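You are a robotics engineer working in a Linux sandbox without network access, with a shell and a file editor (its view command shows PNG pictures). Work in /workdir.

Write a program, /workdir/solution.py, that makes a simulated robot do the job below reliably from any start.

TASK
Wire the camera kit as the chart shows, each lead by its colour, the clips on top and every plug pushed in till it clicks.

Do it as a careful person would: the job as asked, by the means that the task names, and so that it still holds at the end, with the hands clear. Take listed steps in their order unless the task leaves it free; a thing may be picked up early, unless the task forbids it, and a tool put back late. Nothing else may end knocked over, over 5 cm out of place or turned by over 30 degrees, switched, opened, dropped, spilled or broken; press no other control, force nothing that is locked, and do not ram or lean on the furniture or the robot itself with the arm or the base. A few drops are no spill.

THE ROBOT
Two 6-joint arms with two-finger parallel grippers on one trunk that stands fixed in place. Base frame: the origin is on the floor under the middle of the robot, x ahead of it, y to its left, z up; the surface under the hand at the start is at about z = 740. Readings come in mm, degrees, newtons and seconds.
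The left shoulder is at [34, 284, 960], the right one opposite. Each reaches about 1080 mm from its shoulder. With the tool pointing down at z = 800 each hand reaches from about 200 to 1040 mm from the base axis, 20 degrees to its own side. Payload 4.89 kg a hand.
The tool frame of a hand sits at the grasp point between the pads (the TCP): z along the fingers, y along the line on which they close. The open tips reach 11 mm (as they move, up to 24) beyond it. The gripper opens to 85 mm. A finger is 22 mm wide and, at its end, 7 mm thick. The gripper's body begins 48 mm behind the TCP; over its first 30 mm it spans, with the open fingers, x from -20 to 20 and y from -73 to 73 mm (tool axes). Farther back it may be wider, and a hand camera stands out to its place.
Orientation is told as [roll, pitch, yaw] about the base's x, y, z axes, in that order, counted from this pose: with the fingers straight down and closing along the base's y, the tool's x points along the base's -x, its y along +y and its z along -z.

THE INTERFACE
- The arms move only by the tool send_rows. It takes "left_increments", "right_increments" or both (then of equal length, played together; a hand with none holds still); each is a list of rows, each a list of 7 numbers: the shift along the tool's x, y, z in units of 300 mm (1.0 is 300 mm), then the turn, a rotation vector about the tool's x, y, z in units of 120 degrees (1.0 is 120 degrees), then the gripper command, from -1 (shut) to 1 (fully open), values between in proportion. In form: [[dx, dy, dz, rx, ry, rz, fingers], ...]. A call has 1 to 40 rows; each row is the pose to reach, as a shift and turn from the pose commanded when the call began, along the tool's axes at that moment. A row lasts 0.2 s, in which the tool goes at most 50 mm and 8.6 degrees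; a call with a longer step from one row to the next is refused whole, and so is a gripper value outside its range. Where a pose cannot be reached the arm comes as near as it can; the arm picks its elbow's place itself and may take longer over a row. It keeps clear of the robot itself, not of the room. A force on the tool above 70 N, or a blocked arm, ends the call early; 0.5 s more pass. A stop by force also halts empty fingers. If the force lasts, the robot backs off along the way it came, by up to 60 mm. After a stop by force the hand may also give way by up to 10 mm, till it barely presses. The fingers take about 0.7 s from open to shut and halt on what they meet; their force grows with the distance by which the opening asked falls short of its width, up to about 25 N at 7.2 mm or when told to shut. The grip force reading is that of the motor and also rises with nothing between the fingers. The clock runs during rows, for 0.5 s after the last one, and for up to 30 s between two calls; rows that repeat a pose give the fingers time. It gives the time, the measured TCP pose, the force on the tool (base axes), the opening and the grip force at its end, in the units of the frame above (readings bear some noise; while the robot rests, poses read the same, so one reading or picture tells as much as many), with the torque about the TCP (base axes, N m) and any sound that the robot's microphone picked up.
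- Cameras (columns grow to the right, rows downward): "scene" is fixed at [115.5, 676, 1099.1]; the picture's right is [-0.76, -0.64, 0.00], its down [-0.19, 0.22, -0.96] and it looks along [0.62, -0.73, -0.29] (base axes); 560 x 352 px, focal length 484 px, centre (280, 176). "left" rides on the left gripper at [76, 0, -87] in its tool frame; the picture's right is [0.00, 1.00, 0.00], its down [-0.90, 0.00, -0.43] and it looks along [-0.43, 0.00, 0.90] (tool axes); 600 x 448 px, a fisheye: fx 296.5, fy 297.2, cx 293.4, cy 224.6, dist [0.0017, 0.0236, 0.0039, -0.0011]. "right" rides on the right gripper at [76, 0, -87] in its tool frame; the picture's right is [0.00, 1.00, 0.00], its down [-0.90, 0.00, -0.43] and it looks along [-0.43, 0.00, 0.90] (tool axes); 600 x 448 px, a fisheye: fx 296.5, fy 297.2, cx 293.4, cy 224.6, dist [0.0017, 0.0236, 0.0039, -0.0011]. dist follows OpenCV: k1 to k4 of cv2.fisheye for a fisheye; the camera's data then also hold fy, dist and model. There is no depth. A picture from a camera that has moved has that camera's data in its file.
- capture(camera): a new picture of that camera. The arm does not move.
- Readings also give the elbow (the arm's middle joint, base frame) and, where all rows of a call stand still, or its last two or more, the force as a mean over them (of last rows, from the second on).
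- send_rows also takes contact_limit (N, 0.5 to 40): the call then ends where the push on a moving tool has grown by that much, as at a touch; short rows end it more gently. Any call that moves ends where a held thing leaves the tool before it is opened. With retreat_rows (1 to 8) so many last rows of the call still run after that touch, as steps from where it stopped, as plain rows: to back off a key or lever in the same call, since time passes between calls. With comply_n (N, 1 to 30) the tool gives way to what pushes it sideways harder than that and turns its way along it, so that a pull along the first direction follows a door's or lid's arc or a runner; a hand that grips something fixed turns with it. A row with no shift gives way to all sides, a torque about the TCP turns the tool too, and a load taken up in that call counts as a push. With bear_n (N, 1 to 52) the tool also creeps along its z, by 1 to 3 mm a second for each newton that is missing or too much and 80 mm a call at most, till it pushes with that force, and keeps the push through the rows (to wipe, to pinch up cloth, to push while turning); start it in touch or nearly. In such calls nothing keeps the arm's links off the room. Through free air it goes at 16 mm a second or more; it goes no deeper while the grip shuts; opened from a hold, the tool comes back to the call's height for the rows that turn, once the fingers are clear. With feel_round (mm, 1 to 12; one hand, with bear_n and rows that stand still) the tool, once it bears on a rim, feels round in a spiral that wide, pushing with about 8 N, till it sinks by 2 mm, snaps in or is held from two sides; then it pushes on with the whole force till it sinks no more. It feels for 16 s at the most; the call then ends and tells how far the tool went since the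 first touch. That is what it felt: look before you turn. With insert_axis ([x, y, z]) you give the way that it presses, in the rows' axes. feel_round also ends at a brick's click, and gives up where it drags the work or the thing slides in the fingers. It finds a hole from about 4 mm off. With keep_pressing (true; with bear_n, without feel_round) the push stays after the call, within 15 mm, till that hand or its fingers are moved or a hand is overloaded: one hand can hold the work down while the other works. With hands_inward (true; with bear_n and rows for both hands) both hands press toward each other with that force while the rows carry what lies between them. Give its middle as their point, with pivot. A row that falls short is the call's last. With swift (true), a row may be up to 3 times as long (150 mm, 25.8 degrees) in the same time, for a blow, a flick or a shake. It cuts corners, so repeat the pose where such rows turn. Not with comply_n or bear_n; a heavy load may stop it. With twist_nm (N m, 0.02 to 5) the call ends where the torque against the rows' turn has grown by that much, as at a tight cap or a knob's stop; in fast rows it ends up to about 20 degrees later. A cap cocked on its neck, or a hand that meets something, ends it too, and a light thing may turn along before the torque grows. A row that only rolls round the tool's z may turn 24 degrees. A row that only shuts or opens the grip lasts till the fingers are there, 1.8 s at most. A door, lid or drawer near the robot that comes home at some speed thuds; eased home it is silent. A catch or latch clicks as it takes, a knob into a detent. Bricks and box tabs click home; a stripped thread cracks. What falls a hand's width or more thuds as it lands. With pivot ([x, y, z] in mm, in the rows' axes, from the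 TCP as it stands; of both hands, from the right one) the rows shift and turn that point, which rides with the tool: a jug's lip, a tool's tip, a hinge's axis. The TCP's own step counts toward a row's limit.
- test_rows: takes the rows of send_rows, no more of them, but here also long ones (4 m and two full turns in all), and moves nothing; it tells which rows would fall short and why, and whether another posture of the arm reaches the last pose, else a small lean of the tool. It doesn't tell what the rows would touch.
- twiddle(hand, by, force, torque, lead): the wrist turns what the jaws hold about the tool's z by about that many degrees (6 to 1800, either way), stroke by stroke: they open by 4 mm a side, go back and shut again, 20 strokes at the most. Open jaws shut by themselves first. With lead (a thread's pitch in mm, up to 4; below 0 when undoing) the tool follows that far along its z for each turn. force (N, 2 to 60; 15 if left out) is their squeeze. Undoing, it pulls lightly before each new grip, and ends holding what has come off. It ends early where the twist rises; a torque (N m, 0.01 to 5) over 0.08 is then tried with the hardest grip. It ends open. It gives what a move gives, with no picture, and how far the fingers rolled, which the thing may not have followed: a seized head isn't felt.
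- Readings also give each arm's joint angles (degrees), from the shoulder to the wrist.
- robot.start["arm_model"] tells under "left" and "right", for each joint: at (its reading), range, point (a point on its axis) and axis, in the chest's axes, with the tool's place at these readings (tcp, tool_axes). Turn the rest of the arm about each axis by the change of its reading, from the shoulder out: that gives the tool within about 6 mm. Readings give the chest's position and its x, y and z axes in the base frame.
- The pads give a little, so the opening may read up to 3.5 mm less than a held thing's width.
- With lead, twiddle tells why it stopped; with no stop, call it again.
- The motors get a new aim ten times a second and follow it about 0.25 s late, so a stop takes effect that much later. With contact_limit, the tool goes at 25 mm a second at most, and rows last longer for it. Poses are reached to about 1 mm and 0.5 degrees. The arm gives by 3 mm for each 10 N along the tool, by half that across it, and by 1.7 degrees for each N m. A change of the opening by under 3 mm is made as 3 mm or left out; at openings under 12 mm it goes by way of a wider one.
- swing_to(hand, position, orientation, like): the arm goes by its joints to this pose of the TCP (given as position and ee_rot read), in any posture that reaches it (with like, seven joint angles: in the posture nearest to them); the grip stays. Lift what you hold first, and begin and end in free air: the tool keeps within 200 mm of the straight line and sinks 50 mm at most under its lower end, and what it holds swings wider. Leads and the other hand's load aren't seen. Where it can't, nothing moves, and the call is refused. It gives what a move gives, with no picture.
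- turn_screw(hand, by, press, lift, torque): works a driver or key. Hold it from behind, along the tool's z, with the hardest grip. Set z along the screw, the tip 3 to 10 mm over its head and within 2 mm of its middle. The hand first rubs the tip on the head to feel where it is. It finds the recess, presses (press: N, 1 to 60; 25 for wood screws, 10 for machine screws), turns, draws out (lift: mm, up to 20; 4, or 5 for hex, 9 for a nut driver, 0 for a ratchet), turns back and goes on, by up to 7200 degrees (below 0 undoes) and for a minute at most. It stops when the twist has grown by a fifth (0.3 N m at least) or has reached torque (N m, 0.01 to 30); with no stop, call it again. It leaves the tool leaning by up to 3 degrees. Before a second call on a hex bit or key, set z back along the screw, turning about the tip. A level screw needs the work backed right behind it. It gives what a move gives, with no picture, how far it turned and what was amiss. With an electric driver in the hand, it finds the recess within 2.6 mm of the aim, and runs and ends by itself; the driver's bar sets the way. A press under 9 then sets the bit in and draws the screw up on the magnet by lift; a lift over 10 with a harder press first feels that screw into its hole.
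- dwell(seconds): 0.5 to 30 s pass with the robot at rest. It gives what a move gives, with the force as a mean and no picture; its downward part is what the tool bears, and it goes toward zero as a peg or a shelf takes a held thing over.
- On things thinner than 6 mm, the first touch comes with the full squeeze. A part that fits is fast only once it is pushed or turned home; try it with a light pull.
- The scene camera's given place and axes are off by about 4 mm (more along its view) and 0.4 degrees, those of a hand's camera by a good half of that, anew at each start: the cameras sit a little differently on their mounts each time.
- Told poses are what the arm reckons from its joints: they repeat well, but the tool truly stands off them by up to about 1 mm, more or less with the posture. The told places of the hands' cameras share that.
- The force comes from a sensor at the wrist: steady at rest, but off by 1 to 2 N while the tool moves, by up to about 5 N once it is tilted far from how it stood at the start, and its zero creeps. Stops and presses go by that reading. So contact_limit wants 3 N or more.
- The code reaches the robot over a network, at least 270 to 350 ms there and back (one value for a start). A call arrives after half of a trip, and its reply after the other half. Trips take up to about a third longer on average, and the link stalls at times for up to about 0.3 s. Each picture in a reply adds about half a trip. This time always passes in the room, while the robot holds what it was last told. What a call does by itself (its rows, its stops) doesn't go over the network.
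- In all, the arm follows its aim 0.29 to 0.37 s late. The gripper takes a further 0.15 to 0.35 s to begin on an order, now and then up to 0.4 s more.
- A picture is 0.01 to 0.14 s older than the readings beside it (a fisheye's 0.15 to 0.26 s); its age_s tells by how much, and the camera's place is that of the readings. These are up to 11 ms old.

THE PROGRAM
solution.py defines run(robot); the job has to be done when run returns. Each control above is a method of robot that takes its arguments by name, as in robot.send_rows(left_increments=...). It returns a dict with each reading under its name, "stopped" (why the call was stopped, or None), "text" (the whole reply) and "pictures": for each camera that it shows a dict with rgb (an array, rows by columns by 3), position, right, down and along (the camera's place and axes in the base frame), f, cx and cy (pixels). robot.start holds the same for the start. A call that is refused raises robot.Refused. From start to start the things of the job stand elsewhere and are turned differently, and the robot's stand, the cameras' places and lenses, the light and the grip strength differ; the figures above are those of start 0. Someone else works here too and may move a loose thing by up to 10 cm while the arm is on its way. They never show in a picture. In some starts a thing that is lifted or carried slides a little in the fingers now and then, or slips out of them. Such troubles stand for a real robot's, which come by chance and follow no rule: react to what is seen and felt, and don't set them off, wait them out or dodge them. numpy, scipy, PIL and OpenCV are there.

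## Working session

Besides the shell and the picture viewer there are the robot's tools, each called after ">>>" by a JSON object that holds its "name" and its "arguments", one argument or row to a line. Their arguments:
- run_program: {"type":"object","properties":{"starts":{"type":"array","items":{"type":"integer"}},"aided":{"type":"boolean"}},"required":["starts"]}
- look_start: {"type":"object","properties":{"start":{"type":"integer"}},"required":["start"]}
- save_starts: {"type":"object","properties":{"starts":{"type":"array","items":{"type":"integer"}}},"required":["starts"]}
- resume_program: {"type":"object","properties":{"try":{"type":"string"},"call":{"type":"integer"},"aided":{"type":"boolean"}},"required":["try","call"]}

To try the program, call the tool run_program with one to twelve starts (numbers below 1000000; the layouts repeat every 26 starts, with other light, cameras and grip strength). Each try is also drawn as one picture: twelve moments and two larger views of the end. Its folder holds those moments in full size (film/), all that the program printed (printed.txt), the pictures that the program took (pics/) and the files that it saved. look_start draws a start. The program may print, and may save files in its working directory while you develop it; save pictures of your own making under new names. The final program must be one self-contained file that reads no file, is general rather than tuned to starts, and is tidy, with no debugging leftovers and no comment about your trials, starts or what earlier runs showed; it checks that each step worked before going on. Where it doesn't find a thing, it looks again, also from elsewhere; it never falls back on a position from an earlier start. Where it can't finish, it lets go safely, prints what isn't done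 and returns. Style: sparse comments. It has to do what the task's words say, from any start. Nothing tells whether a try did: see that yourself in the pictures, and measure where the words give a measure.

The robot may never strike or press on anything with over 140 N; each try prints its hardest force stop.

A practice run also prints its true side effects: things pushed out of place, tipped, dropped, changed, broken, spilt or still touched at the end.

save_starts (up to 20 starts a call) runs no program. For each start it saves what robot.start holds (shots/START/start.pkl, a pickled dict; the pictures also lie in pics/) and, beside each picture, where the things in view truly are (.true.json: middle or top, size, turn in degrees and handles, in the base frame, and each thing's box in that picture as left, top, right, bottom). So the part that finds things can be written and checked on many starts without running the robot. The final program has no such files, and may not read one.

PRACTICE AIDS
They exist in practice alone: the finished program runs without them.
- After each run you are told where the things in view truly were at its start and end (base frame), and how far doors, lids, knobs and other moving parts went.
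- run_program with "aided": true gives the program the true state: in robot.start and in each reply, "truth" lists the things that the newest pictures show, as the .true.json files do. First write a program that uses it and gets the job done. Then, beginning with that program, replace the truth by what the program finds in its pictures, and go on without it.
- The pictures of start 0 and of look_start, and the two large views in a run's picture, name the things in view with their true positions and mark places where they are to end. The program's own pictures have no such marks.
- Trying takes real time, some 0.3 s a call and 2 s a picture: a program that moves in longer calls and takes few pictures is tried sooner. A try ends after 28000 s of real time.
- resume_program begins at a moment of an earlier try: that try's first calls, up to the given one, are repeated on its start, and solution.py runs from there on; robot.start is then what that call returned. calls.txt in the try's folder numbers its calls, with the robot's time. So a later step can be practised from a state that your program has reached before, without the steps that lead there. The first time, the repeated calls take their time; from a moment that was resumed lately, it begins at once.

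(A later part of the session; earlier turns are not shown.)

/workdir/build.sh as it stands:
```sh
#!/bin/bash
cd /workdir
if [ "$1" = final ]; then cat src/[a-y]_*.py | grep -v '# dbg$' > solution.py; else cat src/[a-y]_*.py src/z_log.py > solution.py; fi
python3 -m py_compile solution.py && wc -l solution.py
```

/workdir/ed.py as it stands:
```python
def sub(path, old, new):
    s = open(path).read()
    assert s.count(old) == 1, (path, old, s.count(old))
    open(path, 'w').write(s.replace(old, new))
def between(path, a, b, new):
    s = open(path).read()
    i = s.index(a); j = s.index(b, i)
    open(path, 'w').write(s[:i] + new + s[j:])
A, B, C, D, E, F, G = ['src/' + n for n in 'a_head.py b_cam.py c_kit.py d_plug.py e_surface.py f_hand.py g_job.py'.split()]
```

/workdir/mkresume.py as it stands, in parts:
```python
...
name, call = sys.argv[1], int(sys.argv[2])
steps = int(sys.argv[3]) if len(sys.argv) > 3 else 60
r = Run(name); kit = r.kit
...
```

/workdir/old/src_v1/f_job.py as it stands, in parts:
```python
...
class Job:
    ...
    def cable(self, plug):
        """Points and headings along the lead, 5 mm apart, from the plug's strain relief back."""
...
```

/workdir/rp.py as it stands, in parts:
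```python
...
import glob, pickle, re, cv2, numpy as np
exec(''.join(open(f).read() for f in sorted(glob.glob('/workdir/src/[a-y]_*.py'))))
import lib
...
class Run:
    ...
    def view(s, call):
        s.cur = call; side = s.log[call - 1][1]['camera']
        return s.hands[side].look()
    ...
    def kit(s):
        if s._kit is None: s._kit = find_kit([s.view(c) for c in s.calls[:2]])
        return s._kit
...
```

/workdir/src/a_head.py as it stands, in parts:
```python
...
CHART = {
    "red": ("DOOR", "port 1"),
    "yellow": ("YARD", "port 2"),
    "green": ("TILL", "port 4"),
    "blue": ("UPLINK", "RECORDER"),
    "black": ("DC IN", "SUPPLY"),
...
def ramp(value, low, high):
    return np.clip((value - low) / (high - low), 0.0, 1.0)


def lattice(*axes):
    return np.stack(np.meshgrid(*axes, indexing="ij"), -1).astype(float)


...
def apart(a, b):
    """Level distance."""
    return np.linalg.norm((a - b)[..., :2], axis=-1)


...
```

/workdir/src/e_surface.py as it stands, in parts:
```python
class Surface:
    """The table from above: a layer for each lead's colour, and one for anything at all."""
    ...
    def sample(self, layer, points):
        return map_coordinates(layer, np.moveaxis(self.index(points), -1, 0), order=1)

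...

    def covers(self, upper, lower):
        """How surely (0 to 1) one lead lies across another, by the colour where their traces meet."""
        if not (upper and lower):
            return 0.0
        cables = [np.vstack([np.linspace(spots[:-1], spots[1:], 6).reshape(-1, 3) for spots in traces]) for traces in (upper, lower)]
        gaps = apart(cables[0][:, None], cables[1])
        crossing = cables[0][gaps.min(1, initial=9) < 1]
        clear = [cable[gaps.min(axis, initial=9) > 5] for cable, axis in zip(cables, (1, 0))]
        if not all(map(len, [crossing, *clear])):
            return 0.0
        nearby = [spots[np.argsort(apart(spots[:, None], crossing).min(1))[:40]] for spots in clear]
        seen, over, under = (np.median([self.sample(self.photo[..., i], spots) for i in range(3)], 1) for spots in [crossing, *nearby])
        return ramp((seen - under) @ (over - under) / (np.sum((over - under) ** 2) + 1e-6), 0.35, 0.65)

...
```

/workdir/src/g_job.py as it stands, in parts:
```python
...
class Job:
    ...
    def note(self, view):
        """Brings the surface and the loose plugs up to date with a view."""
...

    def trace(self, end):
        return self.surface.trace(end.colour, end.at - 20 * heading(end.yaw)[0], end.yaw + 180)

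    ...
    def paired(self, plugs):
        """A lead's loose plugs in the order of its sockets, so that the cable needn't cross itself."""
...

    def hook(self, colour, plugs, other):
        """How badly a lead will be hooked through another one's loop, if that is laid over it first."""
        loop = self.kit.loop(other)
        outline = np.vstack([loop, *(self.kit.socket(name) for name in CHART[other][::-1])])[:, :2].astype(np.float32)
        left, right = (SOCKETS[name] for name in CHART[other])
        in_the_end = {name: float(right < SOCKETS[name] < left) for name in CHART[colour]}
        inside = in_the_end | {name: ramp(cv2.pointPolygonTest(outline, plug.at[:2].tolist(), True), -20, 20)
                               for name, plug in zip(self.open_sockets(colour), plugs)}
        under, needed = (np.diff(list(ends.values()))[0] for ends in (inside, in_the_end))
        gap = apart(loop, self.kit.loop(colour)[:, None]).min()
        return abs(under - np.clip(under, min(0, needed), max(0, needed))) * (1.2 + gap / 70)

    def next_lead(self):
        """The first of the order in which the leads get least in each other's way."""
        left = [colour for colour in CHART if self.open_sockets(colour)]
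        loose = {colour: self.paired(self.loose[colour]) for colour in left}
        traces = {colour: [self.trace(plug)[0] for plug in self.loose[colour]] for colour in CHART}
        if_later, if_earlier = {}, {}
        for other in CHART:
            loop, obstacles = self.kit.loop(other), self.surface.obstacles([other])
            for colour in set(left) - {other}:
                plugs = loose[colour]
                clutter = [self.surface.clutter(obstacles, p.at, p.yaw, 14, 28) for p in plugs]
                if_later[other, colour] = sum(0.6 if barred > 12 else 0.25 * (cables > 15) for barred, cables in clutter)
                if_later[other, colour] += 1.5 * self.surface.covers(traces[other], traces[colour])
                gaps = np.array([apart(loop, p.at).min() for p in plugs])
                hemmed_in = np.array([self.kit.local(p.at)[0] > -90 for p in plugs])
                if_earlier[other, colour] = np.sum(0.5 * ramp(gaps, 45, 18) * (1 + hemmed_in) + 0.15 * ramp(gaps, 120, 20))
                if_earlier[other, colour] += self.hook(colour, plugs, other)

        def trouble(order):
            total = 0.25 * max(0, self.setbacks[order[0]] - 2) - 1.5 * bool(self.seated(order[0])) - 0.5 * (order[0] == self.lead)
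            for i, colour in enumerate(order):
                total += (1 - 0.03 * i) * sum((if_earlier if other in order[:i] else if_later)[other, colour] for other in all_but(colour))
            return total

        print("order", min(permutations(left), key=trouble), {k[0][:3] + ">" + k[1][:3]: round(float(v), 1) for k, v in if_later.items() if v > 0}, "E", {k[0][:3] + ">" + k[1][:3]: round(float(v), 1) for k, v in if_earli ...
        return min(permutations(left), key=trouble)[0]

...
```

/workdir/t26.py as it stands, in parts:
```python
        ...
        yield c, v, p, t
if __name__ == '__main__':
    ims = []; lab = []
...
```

View /workdir/v/s.png

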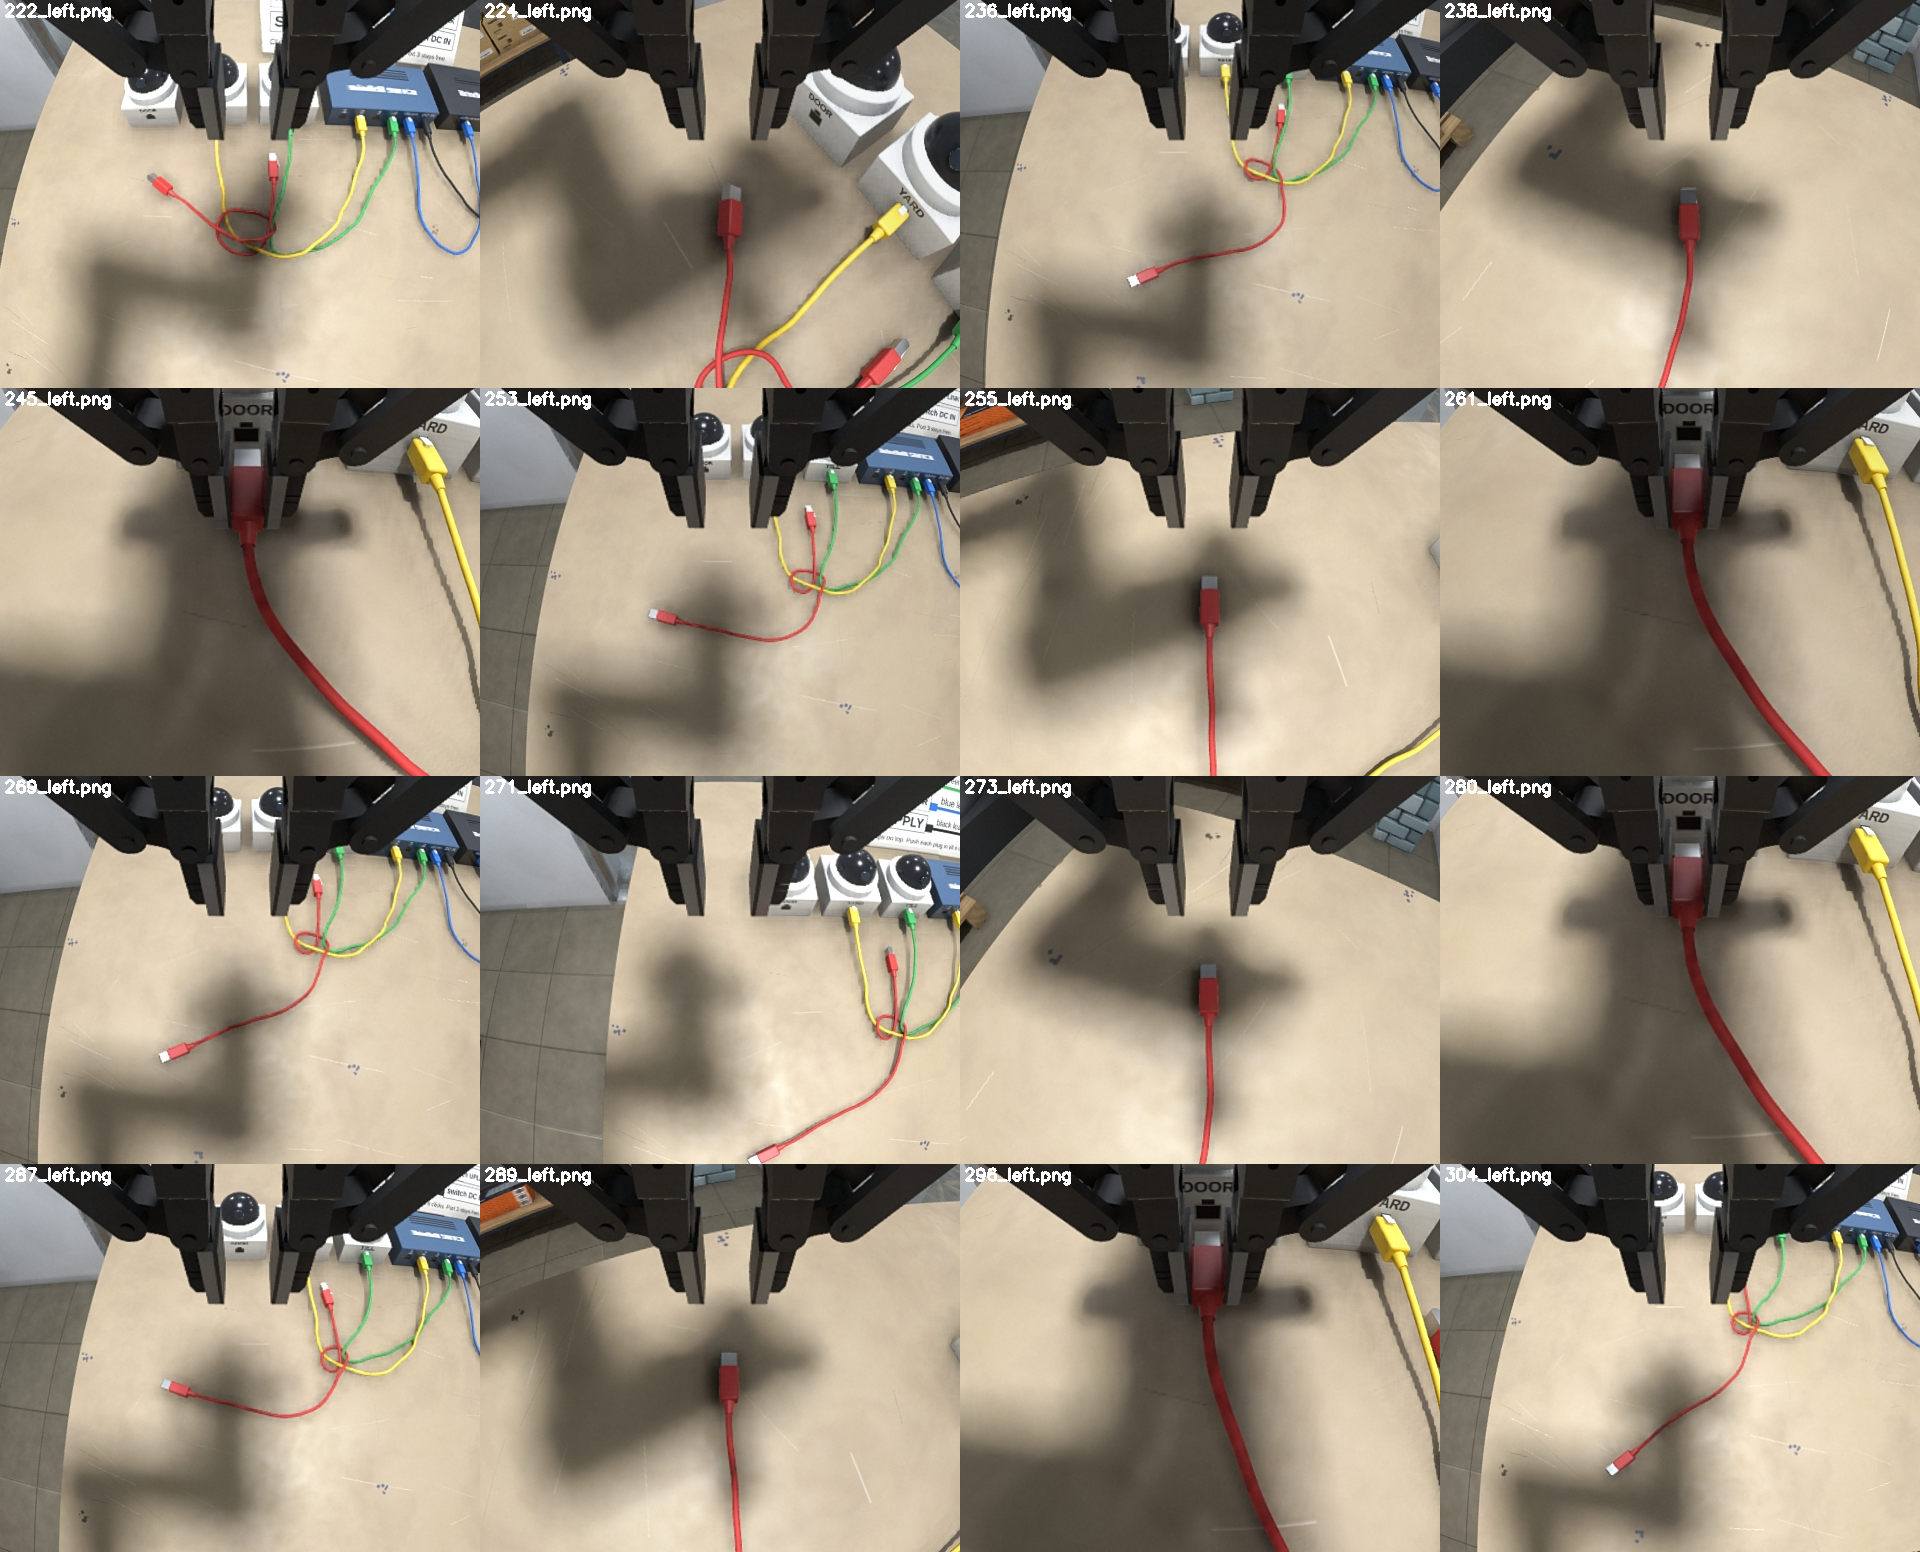

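```bash
cd /workdir && cat t21.py; nproc; sed -i 's/steps = int(sys.argv\[3\]) if len(sys.argv) > 3 else 60/steps = int(sys.argv[3]) if len(sys.argv) > 3 else 8/' mkresume.py; for r in 017_start26 021_start52 022_start78 027_start78; do head -1 runs/$r/say.txt | cut -c1-250; done
```

```text
"""Offline: the order from the survey views, per layout, with a top view."""
from rp import *
import sys, glob, time
by={}
for d in sorted(glob.glob('runs/0[12]*')):
    n=int(d.split('start')[1])
    if glob.glob(d+'/log.pkl') and d[5:8] in ('012','013','014','015','016','017','020','021'): by[n%26]=d[5:]
ims=[];lab=[]
want=[int(a) for a in sys.argv[1:]] or sorted(by)
for k in want:
    r=Run(by[k]); r.Refused=Exception; job=Job(r); job.kit=r.kit; job.surface=Surface(job.kit); job.hand=job.hands[0]
    vs=[r.view(c) for c in r.calls[:4]]
    for v in vs: job.note(v)
    print(k, by[k], end=' '); t=time.time(); job.next_lead()
    s=job.surface
    im=np.zeros((*s.sharpness.shape,3),np.uint8); best=np.zeros(s.sharpness.shape)
    for v in vs:
        d=np.linalg.norm(s.cells-v.origin,axis=2); sh=(v.origin[2]-TABLE)/d**2*(v.sample(v.free,s.cells)>.99)
        m=sh>best; best[m]=sh[m]; im[m]=v.sample(v.picture['rgb'],s.cells)[m]
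    for c,col in dict(red=(255,0,0),yellow=(200,200,0),green=(0,160,0),blue=(0,0,255),black=(0,0,0)).items():
        for p in s.index(job.kit.loop(c))[::3]: cv2.circle(im,(int(p[1]),int(p[0])),1,col,-1)
    ims.append(im[::-1,::-1][40:360,30:760]); lab.append(k)
for i in range(0,len(ims),8): sheet(ims[i:i+8],2,f'v/o{i//8}.png',lab[i:i+8])
2
[6] order ('blue', 'green', 'black', 'red', 'yellow') {('red', 'yellow'): 0.5, ('yellow', 'red'): 0.5, ('green', 'red'): 0.6, ('blue', 'green'): 0.5}
[6] order ('green', 'blue', 'black', 'red', 'yellow') {('red', 'yellow'): 0.5, ('yellow', 'red'): 0.5, ('green', 'red'): 0.6, ('blue', 'green'): 0.5}
[6] order ('blue', 'green', 'black', 'yellow', 'red') {'red>yel': 0.4, 'gre>red': 0.2, 'blu>gre': 1.5} E {'red>yel': 1.8, 'red>gre': 1.0, 'yel>red': 1.3, 'blu>gre': 1.1}
[6] order ('blue', 'green', 'black', 'yellow', 'red') {'red>yel': 0.0, 'yel>red': 0.1, 'gre>red': 0.2, 'blu>gre': 1.5} E {'red>yel': 1.8, 'red>gre': 1.0, 'yel>red': 1.3, 'blu>gre': 1.1}
```

```bash
cd /workdir && rm -rf old/src_v9 && cp -r src old/src_v9 && cat > /tmp/e4.py <<'EOF'
from ed import *
between(E, '    def covers(self', '    def trace(self', '''    def crossings(self, first, second):
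        """Where two cables cross: the place, how surely (0 to 1) the second lies on top, and whether it runs to the first's left (1) or right (-1)."""
        def area(a, b):
            return a[..., 0] * b[..., 1] - a[..., 1] * b[..., 0]

        def look(spots):
            return np.median([self.sample(self.photo[..., i], spots) for i in range(3)], 1)

        ways, other_ways, between = np.diff(first, axis=0)[:, None], np.diff(second, axis=0), second[:-1] - first[:-1, None]
        sense = area(ways, other_ways) + 1e-9
        along, other_along = area(between, other_ways) / sense, area(between, ways) / sense
        gaps = apart(first[:, None], second)
        clear = first[gaps.min(1) > 6], second[gaps.min(0) > 6]
        for i, j in np.argwhere((np.abs(along - 0.5) < 0.5) & (np.abs(other_along - 0.5) < 0.5) & all(map(len, clear))):
            place = first[i] + along[i, j] * ways[i, 0]
            under, over = (look(spots[np.argsort(apart(spots, place))[:6]]) for spots in clear)
            share = (look(place + lattice([-1, 0, 1], [-1, 0, 1], [0]).reshape(-1, 3)) - under) @ (over - under) / (np.sum((over - under) ** 2) + 1e-6)
            self.share = share  # dbg
            yield place, ramp(share, 0.35, 0.65), np.sign(sense[i, j])

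''')
sub(G, '''    def hook(self, colour, plugs, other):
        """How badly a lead will be hooked through another one's loop, if that is laid over it first."""
''', '''    def course(self, plugs):
        """Points along a cable from the first of its two loose plugs to the second."""
        first, second = (self.trace(plug)[0] for plug in plugs)
        count = min(len(first), max(40, 79 - len(second)))
        return np.vstack([first[:count], second[:79 - count][::-1]])

    def hook(self, colour, plugs, other, entries):
        """How badly a lead will be hooked through another one's loop if that is laid first; entries counts those over its cable."""
''')
sub(G, '''        under, needed = (np.diff(list(ends.values()))[0] for ends in (inside, in_the_end))
''', '''        under, needed = np.diff(list(inside.values()))[0] - entries, np.diff(list(in_the_end.values()))[0]
''')
sub(G, '''        traces = {colour: [self.trace(plug)[0] for plug in self.loose[colour]] for colour in CHART}
''', '''        courses = {colour: self.course(plugs) for colour, plugs in loose.items() if len(plugs) == 2}
''')
sub(G, '''                if_later[other, colour] += 1.5 * self.surface.covers(traces[other], traces[colour])
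''', '''                crossings = list(self.surface.crossings(courses[other], courses[colour])) if {other, colour} <= set(courses) else []
                if_later[other, colour] += max([(1 - on_top) * (1.8 - 0.6 * ramp(min(apart(place, p.at) for p in plugs), 70, 140))
                                                for place, on_top, _ in crossings], default=0)
''')
sub(G, "self.hook(colour, plugs, other)", "self.hook(colour, plugs, other, sum(on_top * sense for _, on_top, sense in crossings))")
EOF
PYTHONPATH=. python3 /tmp/e4.py && cat > t28.py <<'EOF'
"""Offline: the state after the survey, for many runs, pickled."""
from rp import *
import sys, os, glob
os.makedirs('surv', exist_ok=True)
ds=[d[5:] for d in sorted(glob.glob('runs/0[12]*')) if glob.glob(d+'/log.pkl') and d[5:8] in ('016','017','020','021','022','027','028')]
for n in ds[int(sys.argv[1])::2]:
    if os.path.exists(f'surv/{n}.pkl'): continue
    r=Run(n); r.Refused=Exception; job=Job(r); job.kit=r.kit; job.surface=Surface(job.kit)
    for c in r.calls[:4]: job.note(r.view(c))
    s=job.surface
    pickle.dump((job.kit.origin, job.kit.yaw, {k:v.astype(np.float16) for k,v in s.layers.items()}, s.photo.astype(np.float16), {c:[(p.at,p.yaw,p.score,p.range) for p in ps] for c,ps in job.loose.items()}), open(f'surv/{n}.pkl','wb'))
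EOF
export OMP_NUM_THREADS=1 OPENBLAS_NUM_THREADS=1; (timeout 560 python3 t28.py 0 & timeout 560 python3 t28.py 1; wait); ls surv | wc -l
```

```text
84
```

```bash
cd /workdir && cat > t29.py <<'EOF'
"""Offline: orders and crossings from the pickled surveys, old sources against new."""
import glob, pickle, sys, numpy as np, collections
def load(src):
    g={'__name__':'x'}; sys.modules['x']=type(sys)('x'); exec(''.join(open(f).read() for f in sorted(glob.glob(src+'/[a-y]_*.py'))), g); return g
def job_of(g,n):
    o,yaw,layers,photo,loose=pickle.load(open(n,'rb'))
    job=object.__new__(g['Job']); job.kit=g['Kit'](o,yaw); s=job.surface=g['Surface'](job.kit)
    s.layers={k:v.astype(np.float32) for k,v in layers.items()}; s.photo=photo.astype(np.float32)
    job.loose={c:[g['Plug'](c,*p,True) for p in ps] for c,ps in loose.items()}; job.plugged={}; job.setbacks=dict.fromkeys(loose,0); job.lead=None
    return job
def order(g,n):
    out=[]; g['print']=lambda *a: out.append(a); job=job_of(g,n); job.next_lead(); return job, out[0]
if __name__=='__main__':
    old,new=load('old/src_v9'),load('src')
    by=collections.defaultdict(list)
    for n in glob.glob('surv/*.pkl'): by[int(n.split('start')[1][:-4])%26].append(n)
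    short=lambda o:''.join({'black':'K'}.get(c,c[0].upper()) for c in o)
    for k in sorted(by):
        if sys.argv[1:] and str(k) not in sys.argv[1:]: continue
        for n in sorted(by[k]):
            _,a=order(old,n); job,b=order(new,n)
            cs={c:job.course(job.paired(p)) for c,p in job.loose.items() if len(p)==2}; txt=''
            names=list(cs)
            for i,c in enumerate(names):
                for d in names[i+1:]:
                    xs=[f"{job.surface.share:.1f}{'+' if s>0 else '-'}" for p,t,s in job.surface.crossings(cs[c],cs[d])]
                    if xs: txt+=f" {short([c,d])}:"+','.join(xs)
            print(k,n[5:-4].replace('start',''),short(a[1]),short(b[1]),txt, '' if len(cs)==5 else 'miss')
EOF
python3 t29.py
```

```text
0 017_26 BGYKR BGKRY  RY:-0.2-,-0.2+ GB:1.0- 
0 021_52 BGYKR BGKRY  RY:-0.1-,-0.1+ GB:1.0- 
0 022_78 BGKYR BGKRY  RY:-0.1-,-0.2+ GB:1.0- 
0 027_78 BGKYR BGKRY  RY:-0.1-,-0.1+ GB:1.0- 
0 028_104 BGYKR BGKRY  RY:-0.1-,-0.1+ GB:1.0- 
1 017_27 RGBKY GRBKY  RG:0.0-,0.0+,0.9- BK:0.0- 
1 020_53 RGBKY GRBKY  RG:0.9- BK:0.1- 
1 027_79 RGBKY GRBKY  RG:0.0-,0.2+,0.9- BK:0.1- 
1 028_105 RGBKY GRBKY  RG:0.0-,0.1+,1.0- BK:0.0- 
2 017_28 RKGBY RKGBY  RG:0.0- BK:0.9-,0.8+ 
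2 020_28 RKGBY RKGBY  RG:0.0- BK:1.0-,0.8+ 
2 020_54 RKGBY RKGBY  RG:0.0- BK:0.9-,0.7+ 
2 022_80 RKGBY RKGBY  RG:-0.0- BK:1.0-,0.8+ 
2 028_106 RKGBY RKGBY  RG:0.1- BK:1.0-,0.7+ 
3 016_3 RGBYK RKBGY  RG:0.0- GB:0.2-,1.0+ GK:1.3-,1.0+ BK:1.0- 
3 021_55 RGBYK RKBGY  RG:-0.0- GB:0.2-,1.0+ GK:1.1-,1.0+ BK:0.7- 
3 022_81 RGKYB RKBGY  RG:0.0- GB:0.1-,1.0+ GK:1.4-,0.9+,0.5-,1.0+ BK:0.8- 
3 027_81 RGKYB RKBGY  RG:0.0- GB:0.3-,1.0+ GK:1.1-,1.1+ BK:0.8- 
3 028_107 RGBYK RKBGY  RG:-0.0- GB:0.1-,1.0+ GK:1.2-,1.0+ BK:1.0- 
4 017_30 RGKBY RGKBY  RG:0.2- BK:1.0- 
4 020_56 RGKBY RGKBY  RG:0.2- BK:1.0- 
4 022_82 RGKBY RGKBY  RG:0.3- BK:1.0- 
4 028_108 RGKBY RGKBY  RG:0.2- BK:1.0- 
5 017_31 YBKRG YBKRG  RG:0.1- 
5 021_57 RGBKY RGBKY  RG:0.0- 
5 027_83 RGBKY RGBKY  RG:0.2- 
5 028_109 RGBKY RGBKY  RG:0.1- 
6 016_6 YRGBK YRBGK  RG:0.3-,0.9+ GB:1.0- 
6 021_58 RGBKY RBGKY  RG:0.1-,0.9+ GB:0.9- 
6 022_84 YRGBK YRBGK  RG:0.1-,0.9+ GB:1.0- 
6 028_110 YRGBK YRBGK  RG:0.1-,0.9+ GB:0.9- 
7 017_33 GKRBY GKRBY  RG:0.9- BK:1.0- 
7 021_59 GKRBY GKRBY  RG:0.9- BK:0.9- 
7 022_85 GKRBY GKRBY  RG:0.9- BK:1.0- 
7 028_111 GKRBY GKRBY  RG:0.9- BK:1.0- 
8 017_34 RYGBK RYGBK  RG:0.8- YG:0.1-,1.0+ BK:0.1- 
8 020_34 RGBKY RYGBK  RG:0.8- YG:0.0-,1.0+ BK:0.1- 
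8 020_60 RGBKY RYGBK  RG:0.6- YG:0.0-,1.0+ BK:0.2- 
8 027_86 RYGBK RYGBK  RY:-0.3+,-0.3- RG:0.7- YG:0.0-,0.8+ BK:0.1- 
8 028_112 RGBKY RYGBK  RG:0.8- YG:0.0-,0.9+ BK:0.1- 
9 017_35 YRGBK YBRGK  RY:0.9+,1.0- GB:1.0+ GK:1.1-,0.2+ 
9 022_61 YRGBK YBRGK  RY:0.9+,0.8- GB:0.9+ GK:0.9-,0.2+ 
9 028_113 YRGBK YBRGK  RY:0.9+,0.8- GB:1.0+ GK:0.9-,0.2+ 
10 017_36 RBGKY RBGKY  RG:0.1- 
10 027_62 RBGKY RBGKY  RG:0.0- 
10 028_114 RBGKY RBGKY  RG:-0.0- 
11 017_37 RYGBK RYGKB  RY:-0.2+ GB:0.9+ 
11 022_63 RYGBK RYGKB  RY:-0.1+ GB:0.9+ 
11 028_115 RYGBK RYGKB  RY:0.0+ GB:0.9+ 
12 017_38 RGBKY RGBKY  RY:0.1+ RG:0.0- 
12 027_64 RGBKY RGBKY  RY:0.0+ RG:0.0- 
13 020_39 RGBKY RGBKY  RG:0.0- 
14 020_40 RGBKY RGBKY  GB:0.1-,1.0+,0.1- 
14 027_66 RGBKY RGBKY  GB:0.1-,1.0+,0.2- 
15 020_41 GYRBK GYRBK  RY:-0.1+ RG:0.9- RB:0.3- GB:0.0- 
15 022_67 GBKYR GBKYR  RY:0.0+ RG:1.0- RB:0.7- GB:0.1- 
16 016_16 GBKRY GBKRY  RG:0.9+ 
16 020_42 GBKRY GBKRY  RG:0.8+ 
16 022_68 GBKRY GBKRY  RG:1.0+ 
17 016_17 GKYBR GYBKR  RG:0.9- BK:0.0- 
17 020_43 GYKBR GYBKR  RG:0.9- BK:0.0- 
17 022_69 GKYBR GYBKR  RG:1.0- BK:0.0- 
18 016_18 YRGBK BYRGK  RY:1.0+ GB:0.8- 
18 020_44 YRGBK BYRGK  RY:0.9+ GB:0.8- 
18 027_70 YRGBK BYRGK  RY:0.7+ GB:0.8- 
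19 016_19 BGYKR GBYKR  GB:0.5- 
19 021_45 BGYKR BGYKR  GB:0.5- 
20 016_20 GBKRY GBKRY  RG:0.9- 
20 021_46 GBKRY GBKRY  RG:0.8- 
21 016_21 YRGBK YRGBK  RY:0.9+ RG:1.0-,0.0+ 
21 021_47 BKYRG BKYRG  RY:1.0+ RG:0.9-,0.0+ 
21 027_73 BKYRG YRGBK  RY:1.1+ RG:0.9-,0.1+ 
22 016_22 YRGKB BYRGK  RY:0.8+ GB:1.0- 
22 021_48 YRGKB RBYGK  RY:0.5+ GB:1.0- 
22 027_74 YRGKB BYRGK  RY:0.7+ GB:1.0- 
23 016_23 BRGKY BRGKY  RG:0.0- RB:0.9- GB:1.0- 
23 017_23 BRGKY BRGKY  RG:-0.0- RB:1.0- GB:1.0- 
23 021_49 BRGKY BRGKY  RG:-0.0- RB:0.9- GB:1.0- 
23 022_75 BRGKY BRGKY  RG:0.0- RB:1.0- GB:1.0- 
24 016_24 RYGBK GRBKY  RG:0.9- GB:1.1-,1.0+ 
24 021_50 RYGBK GRBKY  RG:1.0- GB:1.0-,1.0+ 
24 027_76 RGBKY GRBKY  RG:0.9- GB:1.0-,1.0+ 
25 016_25 GBKYR GBKYR  RY:1.0+ 
25 021_51 GBKYR GBKYR  RY:1.2+ 
```

```bash
cd /workdir; ls; wc -l src/*; cat build.sh
```

```text
__pycache__
base.py
build.sh
cal.py
crop.py
dbg.py
ds.py
ds2.py
ed.py
endv.py
ev.py
ev2.py
ev3.py
ev4.py
exp_a.py
exp_roll.py
geo.py
inhand.py
lg.py
lib.py
mkresume.py
mont.py
mp.py
old
pics
rp.py
rs.py
runs
seq.py
shots
show.py
sm.py
solution.py
src
start0
surv
sy.sh
t1.py
t10.py
t11.py
t12.py
t13.py
t14.py
t15.py
t16.py
t17.py
t18.py
t19.py
t2.py
t20.py
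t21.py
t22.py
t23.py
t24.py
t25.py
t26.py
t27.py
t28.py
t29.py
t3.py
t4.py
t5.py
t6.py
t7.py
t8.py
t9.py
tbl.py
top.py
v
   90 src/a_head.py
  119 src/b_cam.py
  121 src/c_kit.py
  204 src/d_plug.py
  120 src/e_surface.py
  181 src/f_hand.py
  648 src/g_job.py
   38 src/z_log.py
 1521 total
#!/bin/bash
cd /workdir
if [ "$1" = final ]; then cat src/[a-y]_*.py | grep -v '# dbg$' > solution.py; else cat src/[a-y]_*.py src/z_log.py > solution.py; fi
python3 -m py_compile solution.py && wc -l solution.py
```

```bash
cd /workdir; cat src/a_head.py src/b_cam.py src/c_kit.py
```

```text
"""Wires the camera kit: five leads, each from its device to the switch, as on the chart.

Units are mm and degrees. The kit's axes run into the sockets, to the left and up from the table.
"""
from dataclasses import dataclass, replace
from itertools import permutations, product

import cv2
import numpy as np
from scipy.ndimage import map_coordinates
from scipy.optimize import least_squares
from scipy.spatial.transform import Rotation

# Each lead's sockets, the left one first.
CHART = {
    "red": ("DOOR", "port 1"),
    "yellow": ("YARD", "port 2"),
    "green": ("TILL", "port 4"),
    "blue": ("UPLINK", "RECORDER"),
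    "black": ("DC IN", "SUPPLY"),
}

# The kit's front, counted to the left from the switch's port 1.
SOCKETS = {"DOOR": 294.0, "YARD": 190.0, "TILL": 86.0, "port 1": 0.0, "port 2": -29.0, "port 4": -87.0,
           "UPLINK": -116.3, "DC IN": -152.5, "RECORDER": -250.0, "SUPPLY": -437.5}
# Right end, left end, depth, and the front's lightness and blueness against the table.
CASES = [(252, 336, 84, 0.0, 0.25), (148, 232, 84, 0.0, 0.25), (44, 128, 84, 0.0, 0.25),
         (-172, 20.5, 90, -0.9, 0.9), (-363, -196, 110, -1.2, 0.25), (-481, -393, 110, -0.3, 0.35)]
CASE_HEIGHT = 50.0
DOME_TOP = 100.0
SOCKET_HEIGHT = 26.0

TABLE = 740.0
# The part of the table that leads may lie on, in the kit's axes.
WORKTOP = np.array([[-500.0, -660.0], [70.0, 510.0]])
# A lead's length between the points that the fingers take.
LEAD = 435.0
CABLE = 4.4

# The point between the shut pads that takes a plug's axis, and the fingertips, in the tool frame.
PINCH = np.array([0.0, 0.0, 18.3])
TIP = 24.3
NARROW = 20.0
HOVER = 118.0
LEANS = (-5.0, -14.0)
CAMERA_AT = np.array([76.0, 0.0, -87.0])
CAMERA_AXES = np.array([[0.0, 1.0, 0.0], [-0.9026, 0.0, -0.4305], [-0.4305, 0.0, 0.9026]])
UP = np.array([0.0, 0.0, 1.0])
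FINGERS_DOWN = np.diag([-1.0, 1.0, -1.0])


def orientation(yaw, lean, roll=0.0):
    return Rotation.from_euler("xyz", [roll, lean, yaw], degrees=True).as_matrix() @ FINGERS_DOWN


def heading(yaw):
    """Level unit vectors ahead and to the left."""
    c, s = np.cos(np.radians(yaw)), np.sin(np.radians(yaw))
    return np.array([c, s, 0.0]), np.array([-s, c, 0.0])


def wrap(angle, period=360.0):
    return (angle + period / 2) % period - period / 2


def ramp(value, low, high):
    return np.clip((value - low) / (high - low), 0.0, 1.0)


def lattice(*axes):
    return np.stack(np.meshgrid(*axes, indexing="ij"), -1).astype(float)


def at_height(point, height):
    return np.array([point[0], point[1], TABLE + height])


def apart(a, b):
    """Level distance."""
    return np.linalg.norm((a - b)[..., :2], axis=-1)


def disk(size):
    return cv2.getStructuringElement(cv2.MORPH_ELLIPSE, (size, size))


def pixels(image, uv, order=1):
    return map_coordinates(image, [uv[..., 1], uv[..., 0]], order=order, mode="nearest")


class Lens:
    """A fisheye camera at a pose."""

    def __init__(self, picture, origin, axes):
        self.picture, self.origin, self.axes = picture, origin, axes

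    def project(self, points):
        p = self.picture
        q = (points - self.origin) @ self.axes.T
        radius = np.hypot(q[..., 0], q[..., 1]) + 1e-9
        angle = np.arctan2(radius, q[..., 2])
        scale = angle * np.polyval([*p["dist"][::-1], 1.0], angle ** 2) / radius
        return np.stack([p["f"] * q[..., 0] * scale + p["cx"], p["fy"] * q[..., 1] * scale + p["cy"]], -1)

    def sample(self, image, points, outside=0.0):
        uv = self.project(points).astype(np.float32)
        return cv2.remap(image, uv[..., 0], uv[..., 1], cv2.INTER_LINEAR, borderValue=outside)

    def outline(self, points):
        return cv2.convexHull(np.clip(self.project(points), -2000, 2000).round().astype(np.int32).reshape(-1, 2))


# Edges of an open pad in the tool frame, y from its face: ends, way to the brighter side, samples.
PAD_EDGES = [((-10.9, 0, -19), (-10.9, 0, 3), (-1, 0, 0), 8), ((-5, 0, 10.8), (6, 0, 10.8), (0, 0, 1), 5),
             ((11, 2.1, -21), (11, 2.1, 6), (0, 1, 0), 8), ((11, 7.4, -21), (11, 7.4, -2), (0, -1, 0), 6),
             ((11, 3.4, -25.6), (11, 6.1, -25.6), (0, 0, 1), 4), ((10.5, 0.5, 9.6), (10.5, 1.3, 9.6), (0, 0, 1), 3)]


def locate_camera(picture, opening):
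    """The camera's place in the tool frame from the open pads' edges, and how well they match (0 to 1)."""
    points, bright, along = [], [], []
    for mirror in ([1, 1, 1], [1, -1, 1]):
        for start, end, way, count in PAD_EDGES:
            points += list((np.linspace(start, end, count) + [0, opening / 2, 0]) * mirror)
            bright += [np.multiply(way, mirror)] * count
            along += [np.subtract(end, start) * mirror] * count
    points = np.array(points)
    lens = Lens(picture, CAMERA_AT, CAMERA_AXES)
    uv = lens.project(points)
    normal = (lens.project(points + 0.01 * np.array(along)) - uv)[:, ::-1] * [-1, 1]
    normal *= np.sign(((lens.project(points + 0.1 * np.array(bright)) - uv) * normal).sum(1))[:, None]
    normal /= np.linalg.norm(normal, axis=1, keepdims=True)

    grey = cv2.GaussianBlur(picture["rgb"].astype(np.float32).mean(2), (0, 0), 0.8)
    light = np.log(grey + 15)
    span = np.arange(-8, 8.1, 0.5)
    shifts = lattice(span, span, span).reshape(-1, 1, 3)
    uv = lens.project(points - shifts)
    score = np.clip(pixels(light, uv + 1.3 * normal) - pixels(light, uv - 1.3 * normal), -0.3, 0.3).mean(1) / 0.3
    shift = shifts[score.argmax(), 0]

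    steps = np.arange(-2.5, 2.51, 0.1)
    across = lens.project(points - shift)[:, None] + steps[:, None] * normal[:, None]
    rise = pixels(grey, across + 0.7 * normal[:, None], 3) - pixels(grey, across - 0.7 * normal[:, None], 3)
    edges = across[np.arange(len(points)), rise.argmax(1)]
    clear = rise.max(1) > 3
    fit = least_squares(lambda s: ((lens.project(points - s) - edges) * normal).sum(1) * clear,
                        shift, loss="soft_l1", f_scale=0.3)
    return CAMERA_AT + fit.x, score.max()


class View(Lens):
    """A hand camera's picture, with maps of how much each pixel looks like each lead."""

    # Direction of each colour from the table's, in log(R/G) and log(B/G), and how far it has to lie.
    HUES = {"red": (12, 0.14, 0.34), "yellow": (-92, 0.08, 0.18), "green": (-158, 0.14, 0.34), "blue": (135, 0.38, 0.56)}
    NARROW_GRIPPER = np.array([(243, 236), (344, 236), (372, 284), (440, 300), (530, 448), (57, 448), (147, 300), (215, 284)])

    def __init__(self, picture, origin, axes):
        super().__init__(picture, origin, axes)
        rgb = picture["rgb"]
        logs = np.log(cv2.GaussianBlur(rgb.astype(np.float32), (0, 0), 0.7) + 8)
        self.light = np.log(cv2.GaussianBlur(rgb.astype(np.float32).mean(2), (0, 0), 0.6) + 10)
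        self.pallor = np.log(rgb.min(2).astype(np.float32) + 12)
        rows, columns = np.indices(rgb.shape[:2])
        self.free = (np.hypot(columns - picture["cx"], rows - picture["cy"]) < 325).astype(np.float32)
        cv2.fillPoly(self.free, [self.NARROW_GRIPPER], 0.0)
        self.open = self.free.copy()  # dbg
        self.chroma = logs[..., [0, 2]] - logs[..., 1:2]
        self.maps = self.unmasked = self.things = self.white = None

    def classify(self, hidden):
        """Works out the colour maps; hidden lists point sets whose outlines aren't table."""
        for points in hidden:
            cv2.fillConvexPoly(self.free, self.outline(points), 0.0)
        free = self.free > 0
        if free.sum() < 1000:
            free = np.ones_like(free)
        chroma = self.chroma - np.median(self.chroma[free], axis=0)
        plain = (free & (np.linalg.norm(chroma, axis=2) < 0.09)).astype(np.float32)
        weight = cv2.GaussianBlur(plain, (0, 0), 12) + 1e-3
        chroma -= cv2.GaussianBlur(chroma * plain[..., None], (0, 0), 12) / weight[..., None]
        weight = cv2.GaussianBlur(plain, (0, 0), 7) + 1e-4
        dark = (cv2.GaussianBlur(self.light * plain, (0, 0), 7) + 1e-4 * np.median(self.light[free])) / weight - self.light

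        size = np.linalg.norm(chroma, axis=2)
        hue = np.degrees(np.arctan2(chroma[..., 1], chroma[..., 0]))
        maps = {}
        for name, (way, low, high) in self.HUES.items():
            strength = size * ramp(np.abs(wrap(hue - way)), 40, 25)
            peak = np.clip(cv2.dilate(strength, np.ones((5, 5))), 1e-3, 0.7)
            maps[name] = ramp(strength / peak, 0.25, 0.6) * ramp(peak, low, high)
        coloured = cv2.dilate(np.max(list(maps.values()), 0), np.ones((5, 5)))
        bluish = (chroma[..., 1] - chroma[..., 0]) / np.sqrt(2)
        ridge = cv2.morphologyEx(self.light, cv2.MORPH_BLACKHAT, disk(9))
        maps["black"] = np.max([ramp(dark, 0.05, 0.3) * ramp(bluish, 0.02, 0.1), ramp(dark, 0.7, 1.0), ramp(ridge, 0.27, 0.55)], 0) * (1 - coloured)
        lead = np.max(list(maps.values()), 0)
        self.things = (np.maximum(ramp(size, 0.08, 0.18), lead) * self.free).astype(np.float32)
        # Glare and clips leave pale gaps in a plug's colour.
        pale = ramp(size, 0.06, 0.14) * (1 - lead)
        self.maps = {name: ((m + pale * cv2.morphologyEx(m * self.free, cv2.MORPH_CLOSE, disk(19))) * self.free).astype(np.float32)
                     for name, m in maps.items()}
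        self.unmasked = {name: m.astype(np.float32) for name, m in maps.items()}
        self.white = (ramp(bluish, 0.03, 0.12) * ramp(size, 0.6, 0.45) * ramp(dark, 0.7, 0.35)).astype(np.float32)

    def others(self, colour):
        return np.max([m for name, m in self.maps.items() if name != colour], 0)


@dataclass(eq=False)
class Kit:
    """The row of devices: the foot of the front under port 1, and the way into the sockets."""
    origin: np.ndarray
    yaw: float

    def place(self, local):
        return self.origin + np.asarray(local, float) @ np.array([*heading(self.yaw), UP])

    def local(self, points):
        return (points - self.origin) @ np.array([*heading(self.yaw), UP]).T

    def socket(self, name, before=0.0):
        return self.place([-before, SOCKETS[name], SOCKET_HEIGHT])

    def on_worktop(self, points, margin=0.0):
        flat = self.local(points)[..., :2]
        in_the_row = (flat[..., 0] > -margin) & (flat[..., 1] > CASES[-1][0] - 15) & (flat[..., 1] < CASES[0][1] + 15)
        return np.all((flat > WORKTOP[0] + margin) & (flat < WORKTOP[1] - margin), axis=-1) & ~in_the_row

    def encloses(self, name, plug):
        """Whether a plug's nose is within a socket."""
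        ahead, left, _ = self.local(plug.at)
        return plug.fresh and ahead > -22 and abs(left - SOCKETS[name]) < 6 and abs(wrap(plug.yaw - self.yaw)) < 12

    def solids(self, plugged):
        """Boxes (low corner, high corner) in the kit's axes round the cases, domes and seated plugs."""
        boxes = [([0, right, 0], [depth, left, CASE_HEIGHT]) for right, left, depth, _, _ in CASES]
        for right, left, depth, _, _ in CASES[:3]:
            boxes.append(([4, right + 4, CASE_HEIGHT], [depth, left - 4, 66]))
            boxes.append(([11, right + 11, CASE_HEIGHT], [depth, left - 11, DOME_TOP]))
        boxes += [([-42, SOCKETS[name] - 7, SOCKET_HEIGHT - 7], [0, SOCKETS[name] + 7, SOCKET_HEIGHT + 9]) for name in plugged]
        return np.array(boxes, float)

    def hidden(self, plugged):
        """Point sets round what hides the table."""
        sets = []
        for low, high in self.solids(plugged):
            for right in np.arange(low[1] - 2, high[1] + 2, 45):
                sets.append(self.place(lattice([low[0] - 2, high[0] + 2], [right, min(right + 46, high[1] + 2)], [low[2], high[2] + 2])))
        for right in np.arange(-700, 600, 50):
            sets.append(self.place(lattice([90, 200, 400, 1000], [right, right + 52], [0, 60])))
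        return sets

    def loop(self, colour):
        """The curve that a lead will lie in once both its plugs are in."""
        first, second = (self.socket(name, 36) for name in CHART[colour])
        t = np.linspace(0, 1, 60)[:, None]
        curves = [first + (second - first) * t * t * (3 - 2 * t) - 3 * t * (1 - t) * bulge * heading(self.yaw)[0]
                  for bulge in range(100, 260, 5)]
        return min(curves, key=lambda curve: abs(apart(curve[1:], curve[:-1]).sum() - (LEAD - 40)))


def find_kit(views):
    """Matches the row's fronts, first by their colours along the foot, then by their edges."""
    step = 2.0
    plane = lattice(np.arange(560, 1080, step), np.arange(-900, 900, step), [TABLE])[:, :, 0]
    ahead, left = np.arange(-24, 24, step), np.arange(-500, 356, step)
    pattern = np.zeros((len(ahead), len(left), 2), np.float32)
    for right_end, left_end, _, light, blue in CASES:
        pattern[np.ix_(ahead > 1, (left > right_end) & (left < left_end))] = light, 2 * blue
    pattern -= pattern.mean((0, 1))

    looks = [np.dstack([v.light, 2 * (v.chroma[..., 1] - v.chroma[..., 0])]) for v in views]
    total, weight = 0.0, 1e-9
    for view, look in zip(views, looks):
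        seen = view.sample(view.free, plane) > 0.99
        flat = view.sample(look, plane)
        near = (seen / np.linalg.norm(plane - view.origin, axis=2) ** 12 * 1e32)[..., None]
        total, weight = total + near * (flat - np.median(flat[seen], axis=0)), weight + near
    match = cv2.matchTemplate((total / weight).astype(np.float32), pattern, cv2.TM_CCOEFF_NORMED)
    i, j = np.unravel_index(np.nanargmax(match), match.shape)
    if match[i, j] < 0.6:
        return None
    rough = plane[i, j] - [ahead[0], left[0], 0]

    inside, outside = [], []
    for right_end, left_end, _, _, _ in CASES:
        for y in np.arange(right_end + 5, left_end - 4, 6):
            inside += [(0, y, 4)]
            outside += [(-2, y, 0)]
        for z in (5, 9, 13):
            inside += [(0, right_end + 2, z), (0, left_end - 2, z)]
            outside += [(0, right_end - 2, z), (0, left_end + 2, z)]

    def contrast(kit):
        score = 0.0
        for view, look in zip(views, looks):
            a, b = kit.place([inside]), kit.place([outside])
            near = np.abs(a[..., 1] - view.origin[1]) < 330
            change = np.linalg.norm(view.sample(look, a) - view.sample(look, b), axis=-1)
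            score += (np.minimum(change, 1.5) * view.sample(view.free, a) * near).sum()
        return score

    kit = Kit(rough, 0.0)
    for size in (2.0, 0.5):
        span = size * np.arange(-3, 4)
        kit = max((Kit(kit.origin + [x, y, 0], kit.yaw + turn / 5) for x in span for y in span for turn in span[1:-1]), key=contrast)
    return kit


def find_socket(view, kit, name, expected):
    """Where the socket's dark mouth is, and its contrast (0 to 1); the height is taken as expected."""
    ahead, left = heading(kit.yaw)
    if name in CHART["black"]:
        angles = np.linspace(0, 2 * np.pi, 24, endpoint=False)
        outward = np.outer(np.cos(angles), left) + np.outer(np.sin(angles), UP)
        rim = 3.0 * outward
    else:
        rim, outward = [], []
        for side in (1, -1):
            rim += [t * left + side * 4.4 * UP for t in np.linspace(-5, 5, 8)]
            rim += [side * 6.2 * left + t * UP for t in np.linspace(-3.3, 3.3, 6)]
            outward += [side * UP] * 8 + [side * left] * 6
    gap = 0.55 * np.array(outward)
    spots = expected + lattice(np.arange(-12, 12.1, 0.2), np.arange(-7, 7.1, 0.2)).reshape(-1, 1, 2) @ np.array([ahead, left])
    step = pixels(view.light, view.project(spots + rim + gap)) - pixels(view.light, view.project(spots + rim - gap))
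    score = np.clip(step, -0.4, 0.4).mean(1) / 0.4
    return spots[score > 0.97 * score.max(), 0].mean(0) if score.max() > 0 else expected, score.max()
```

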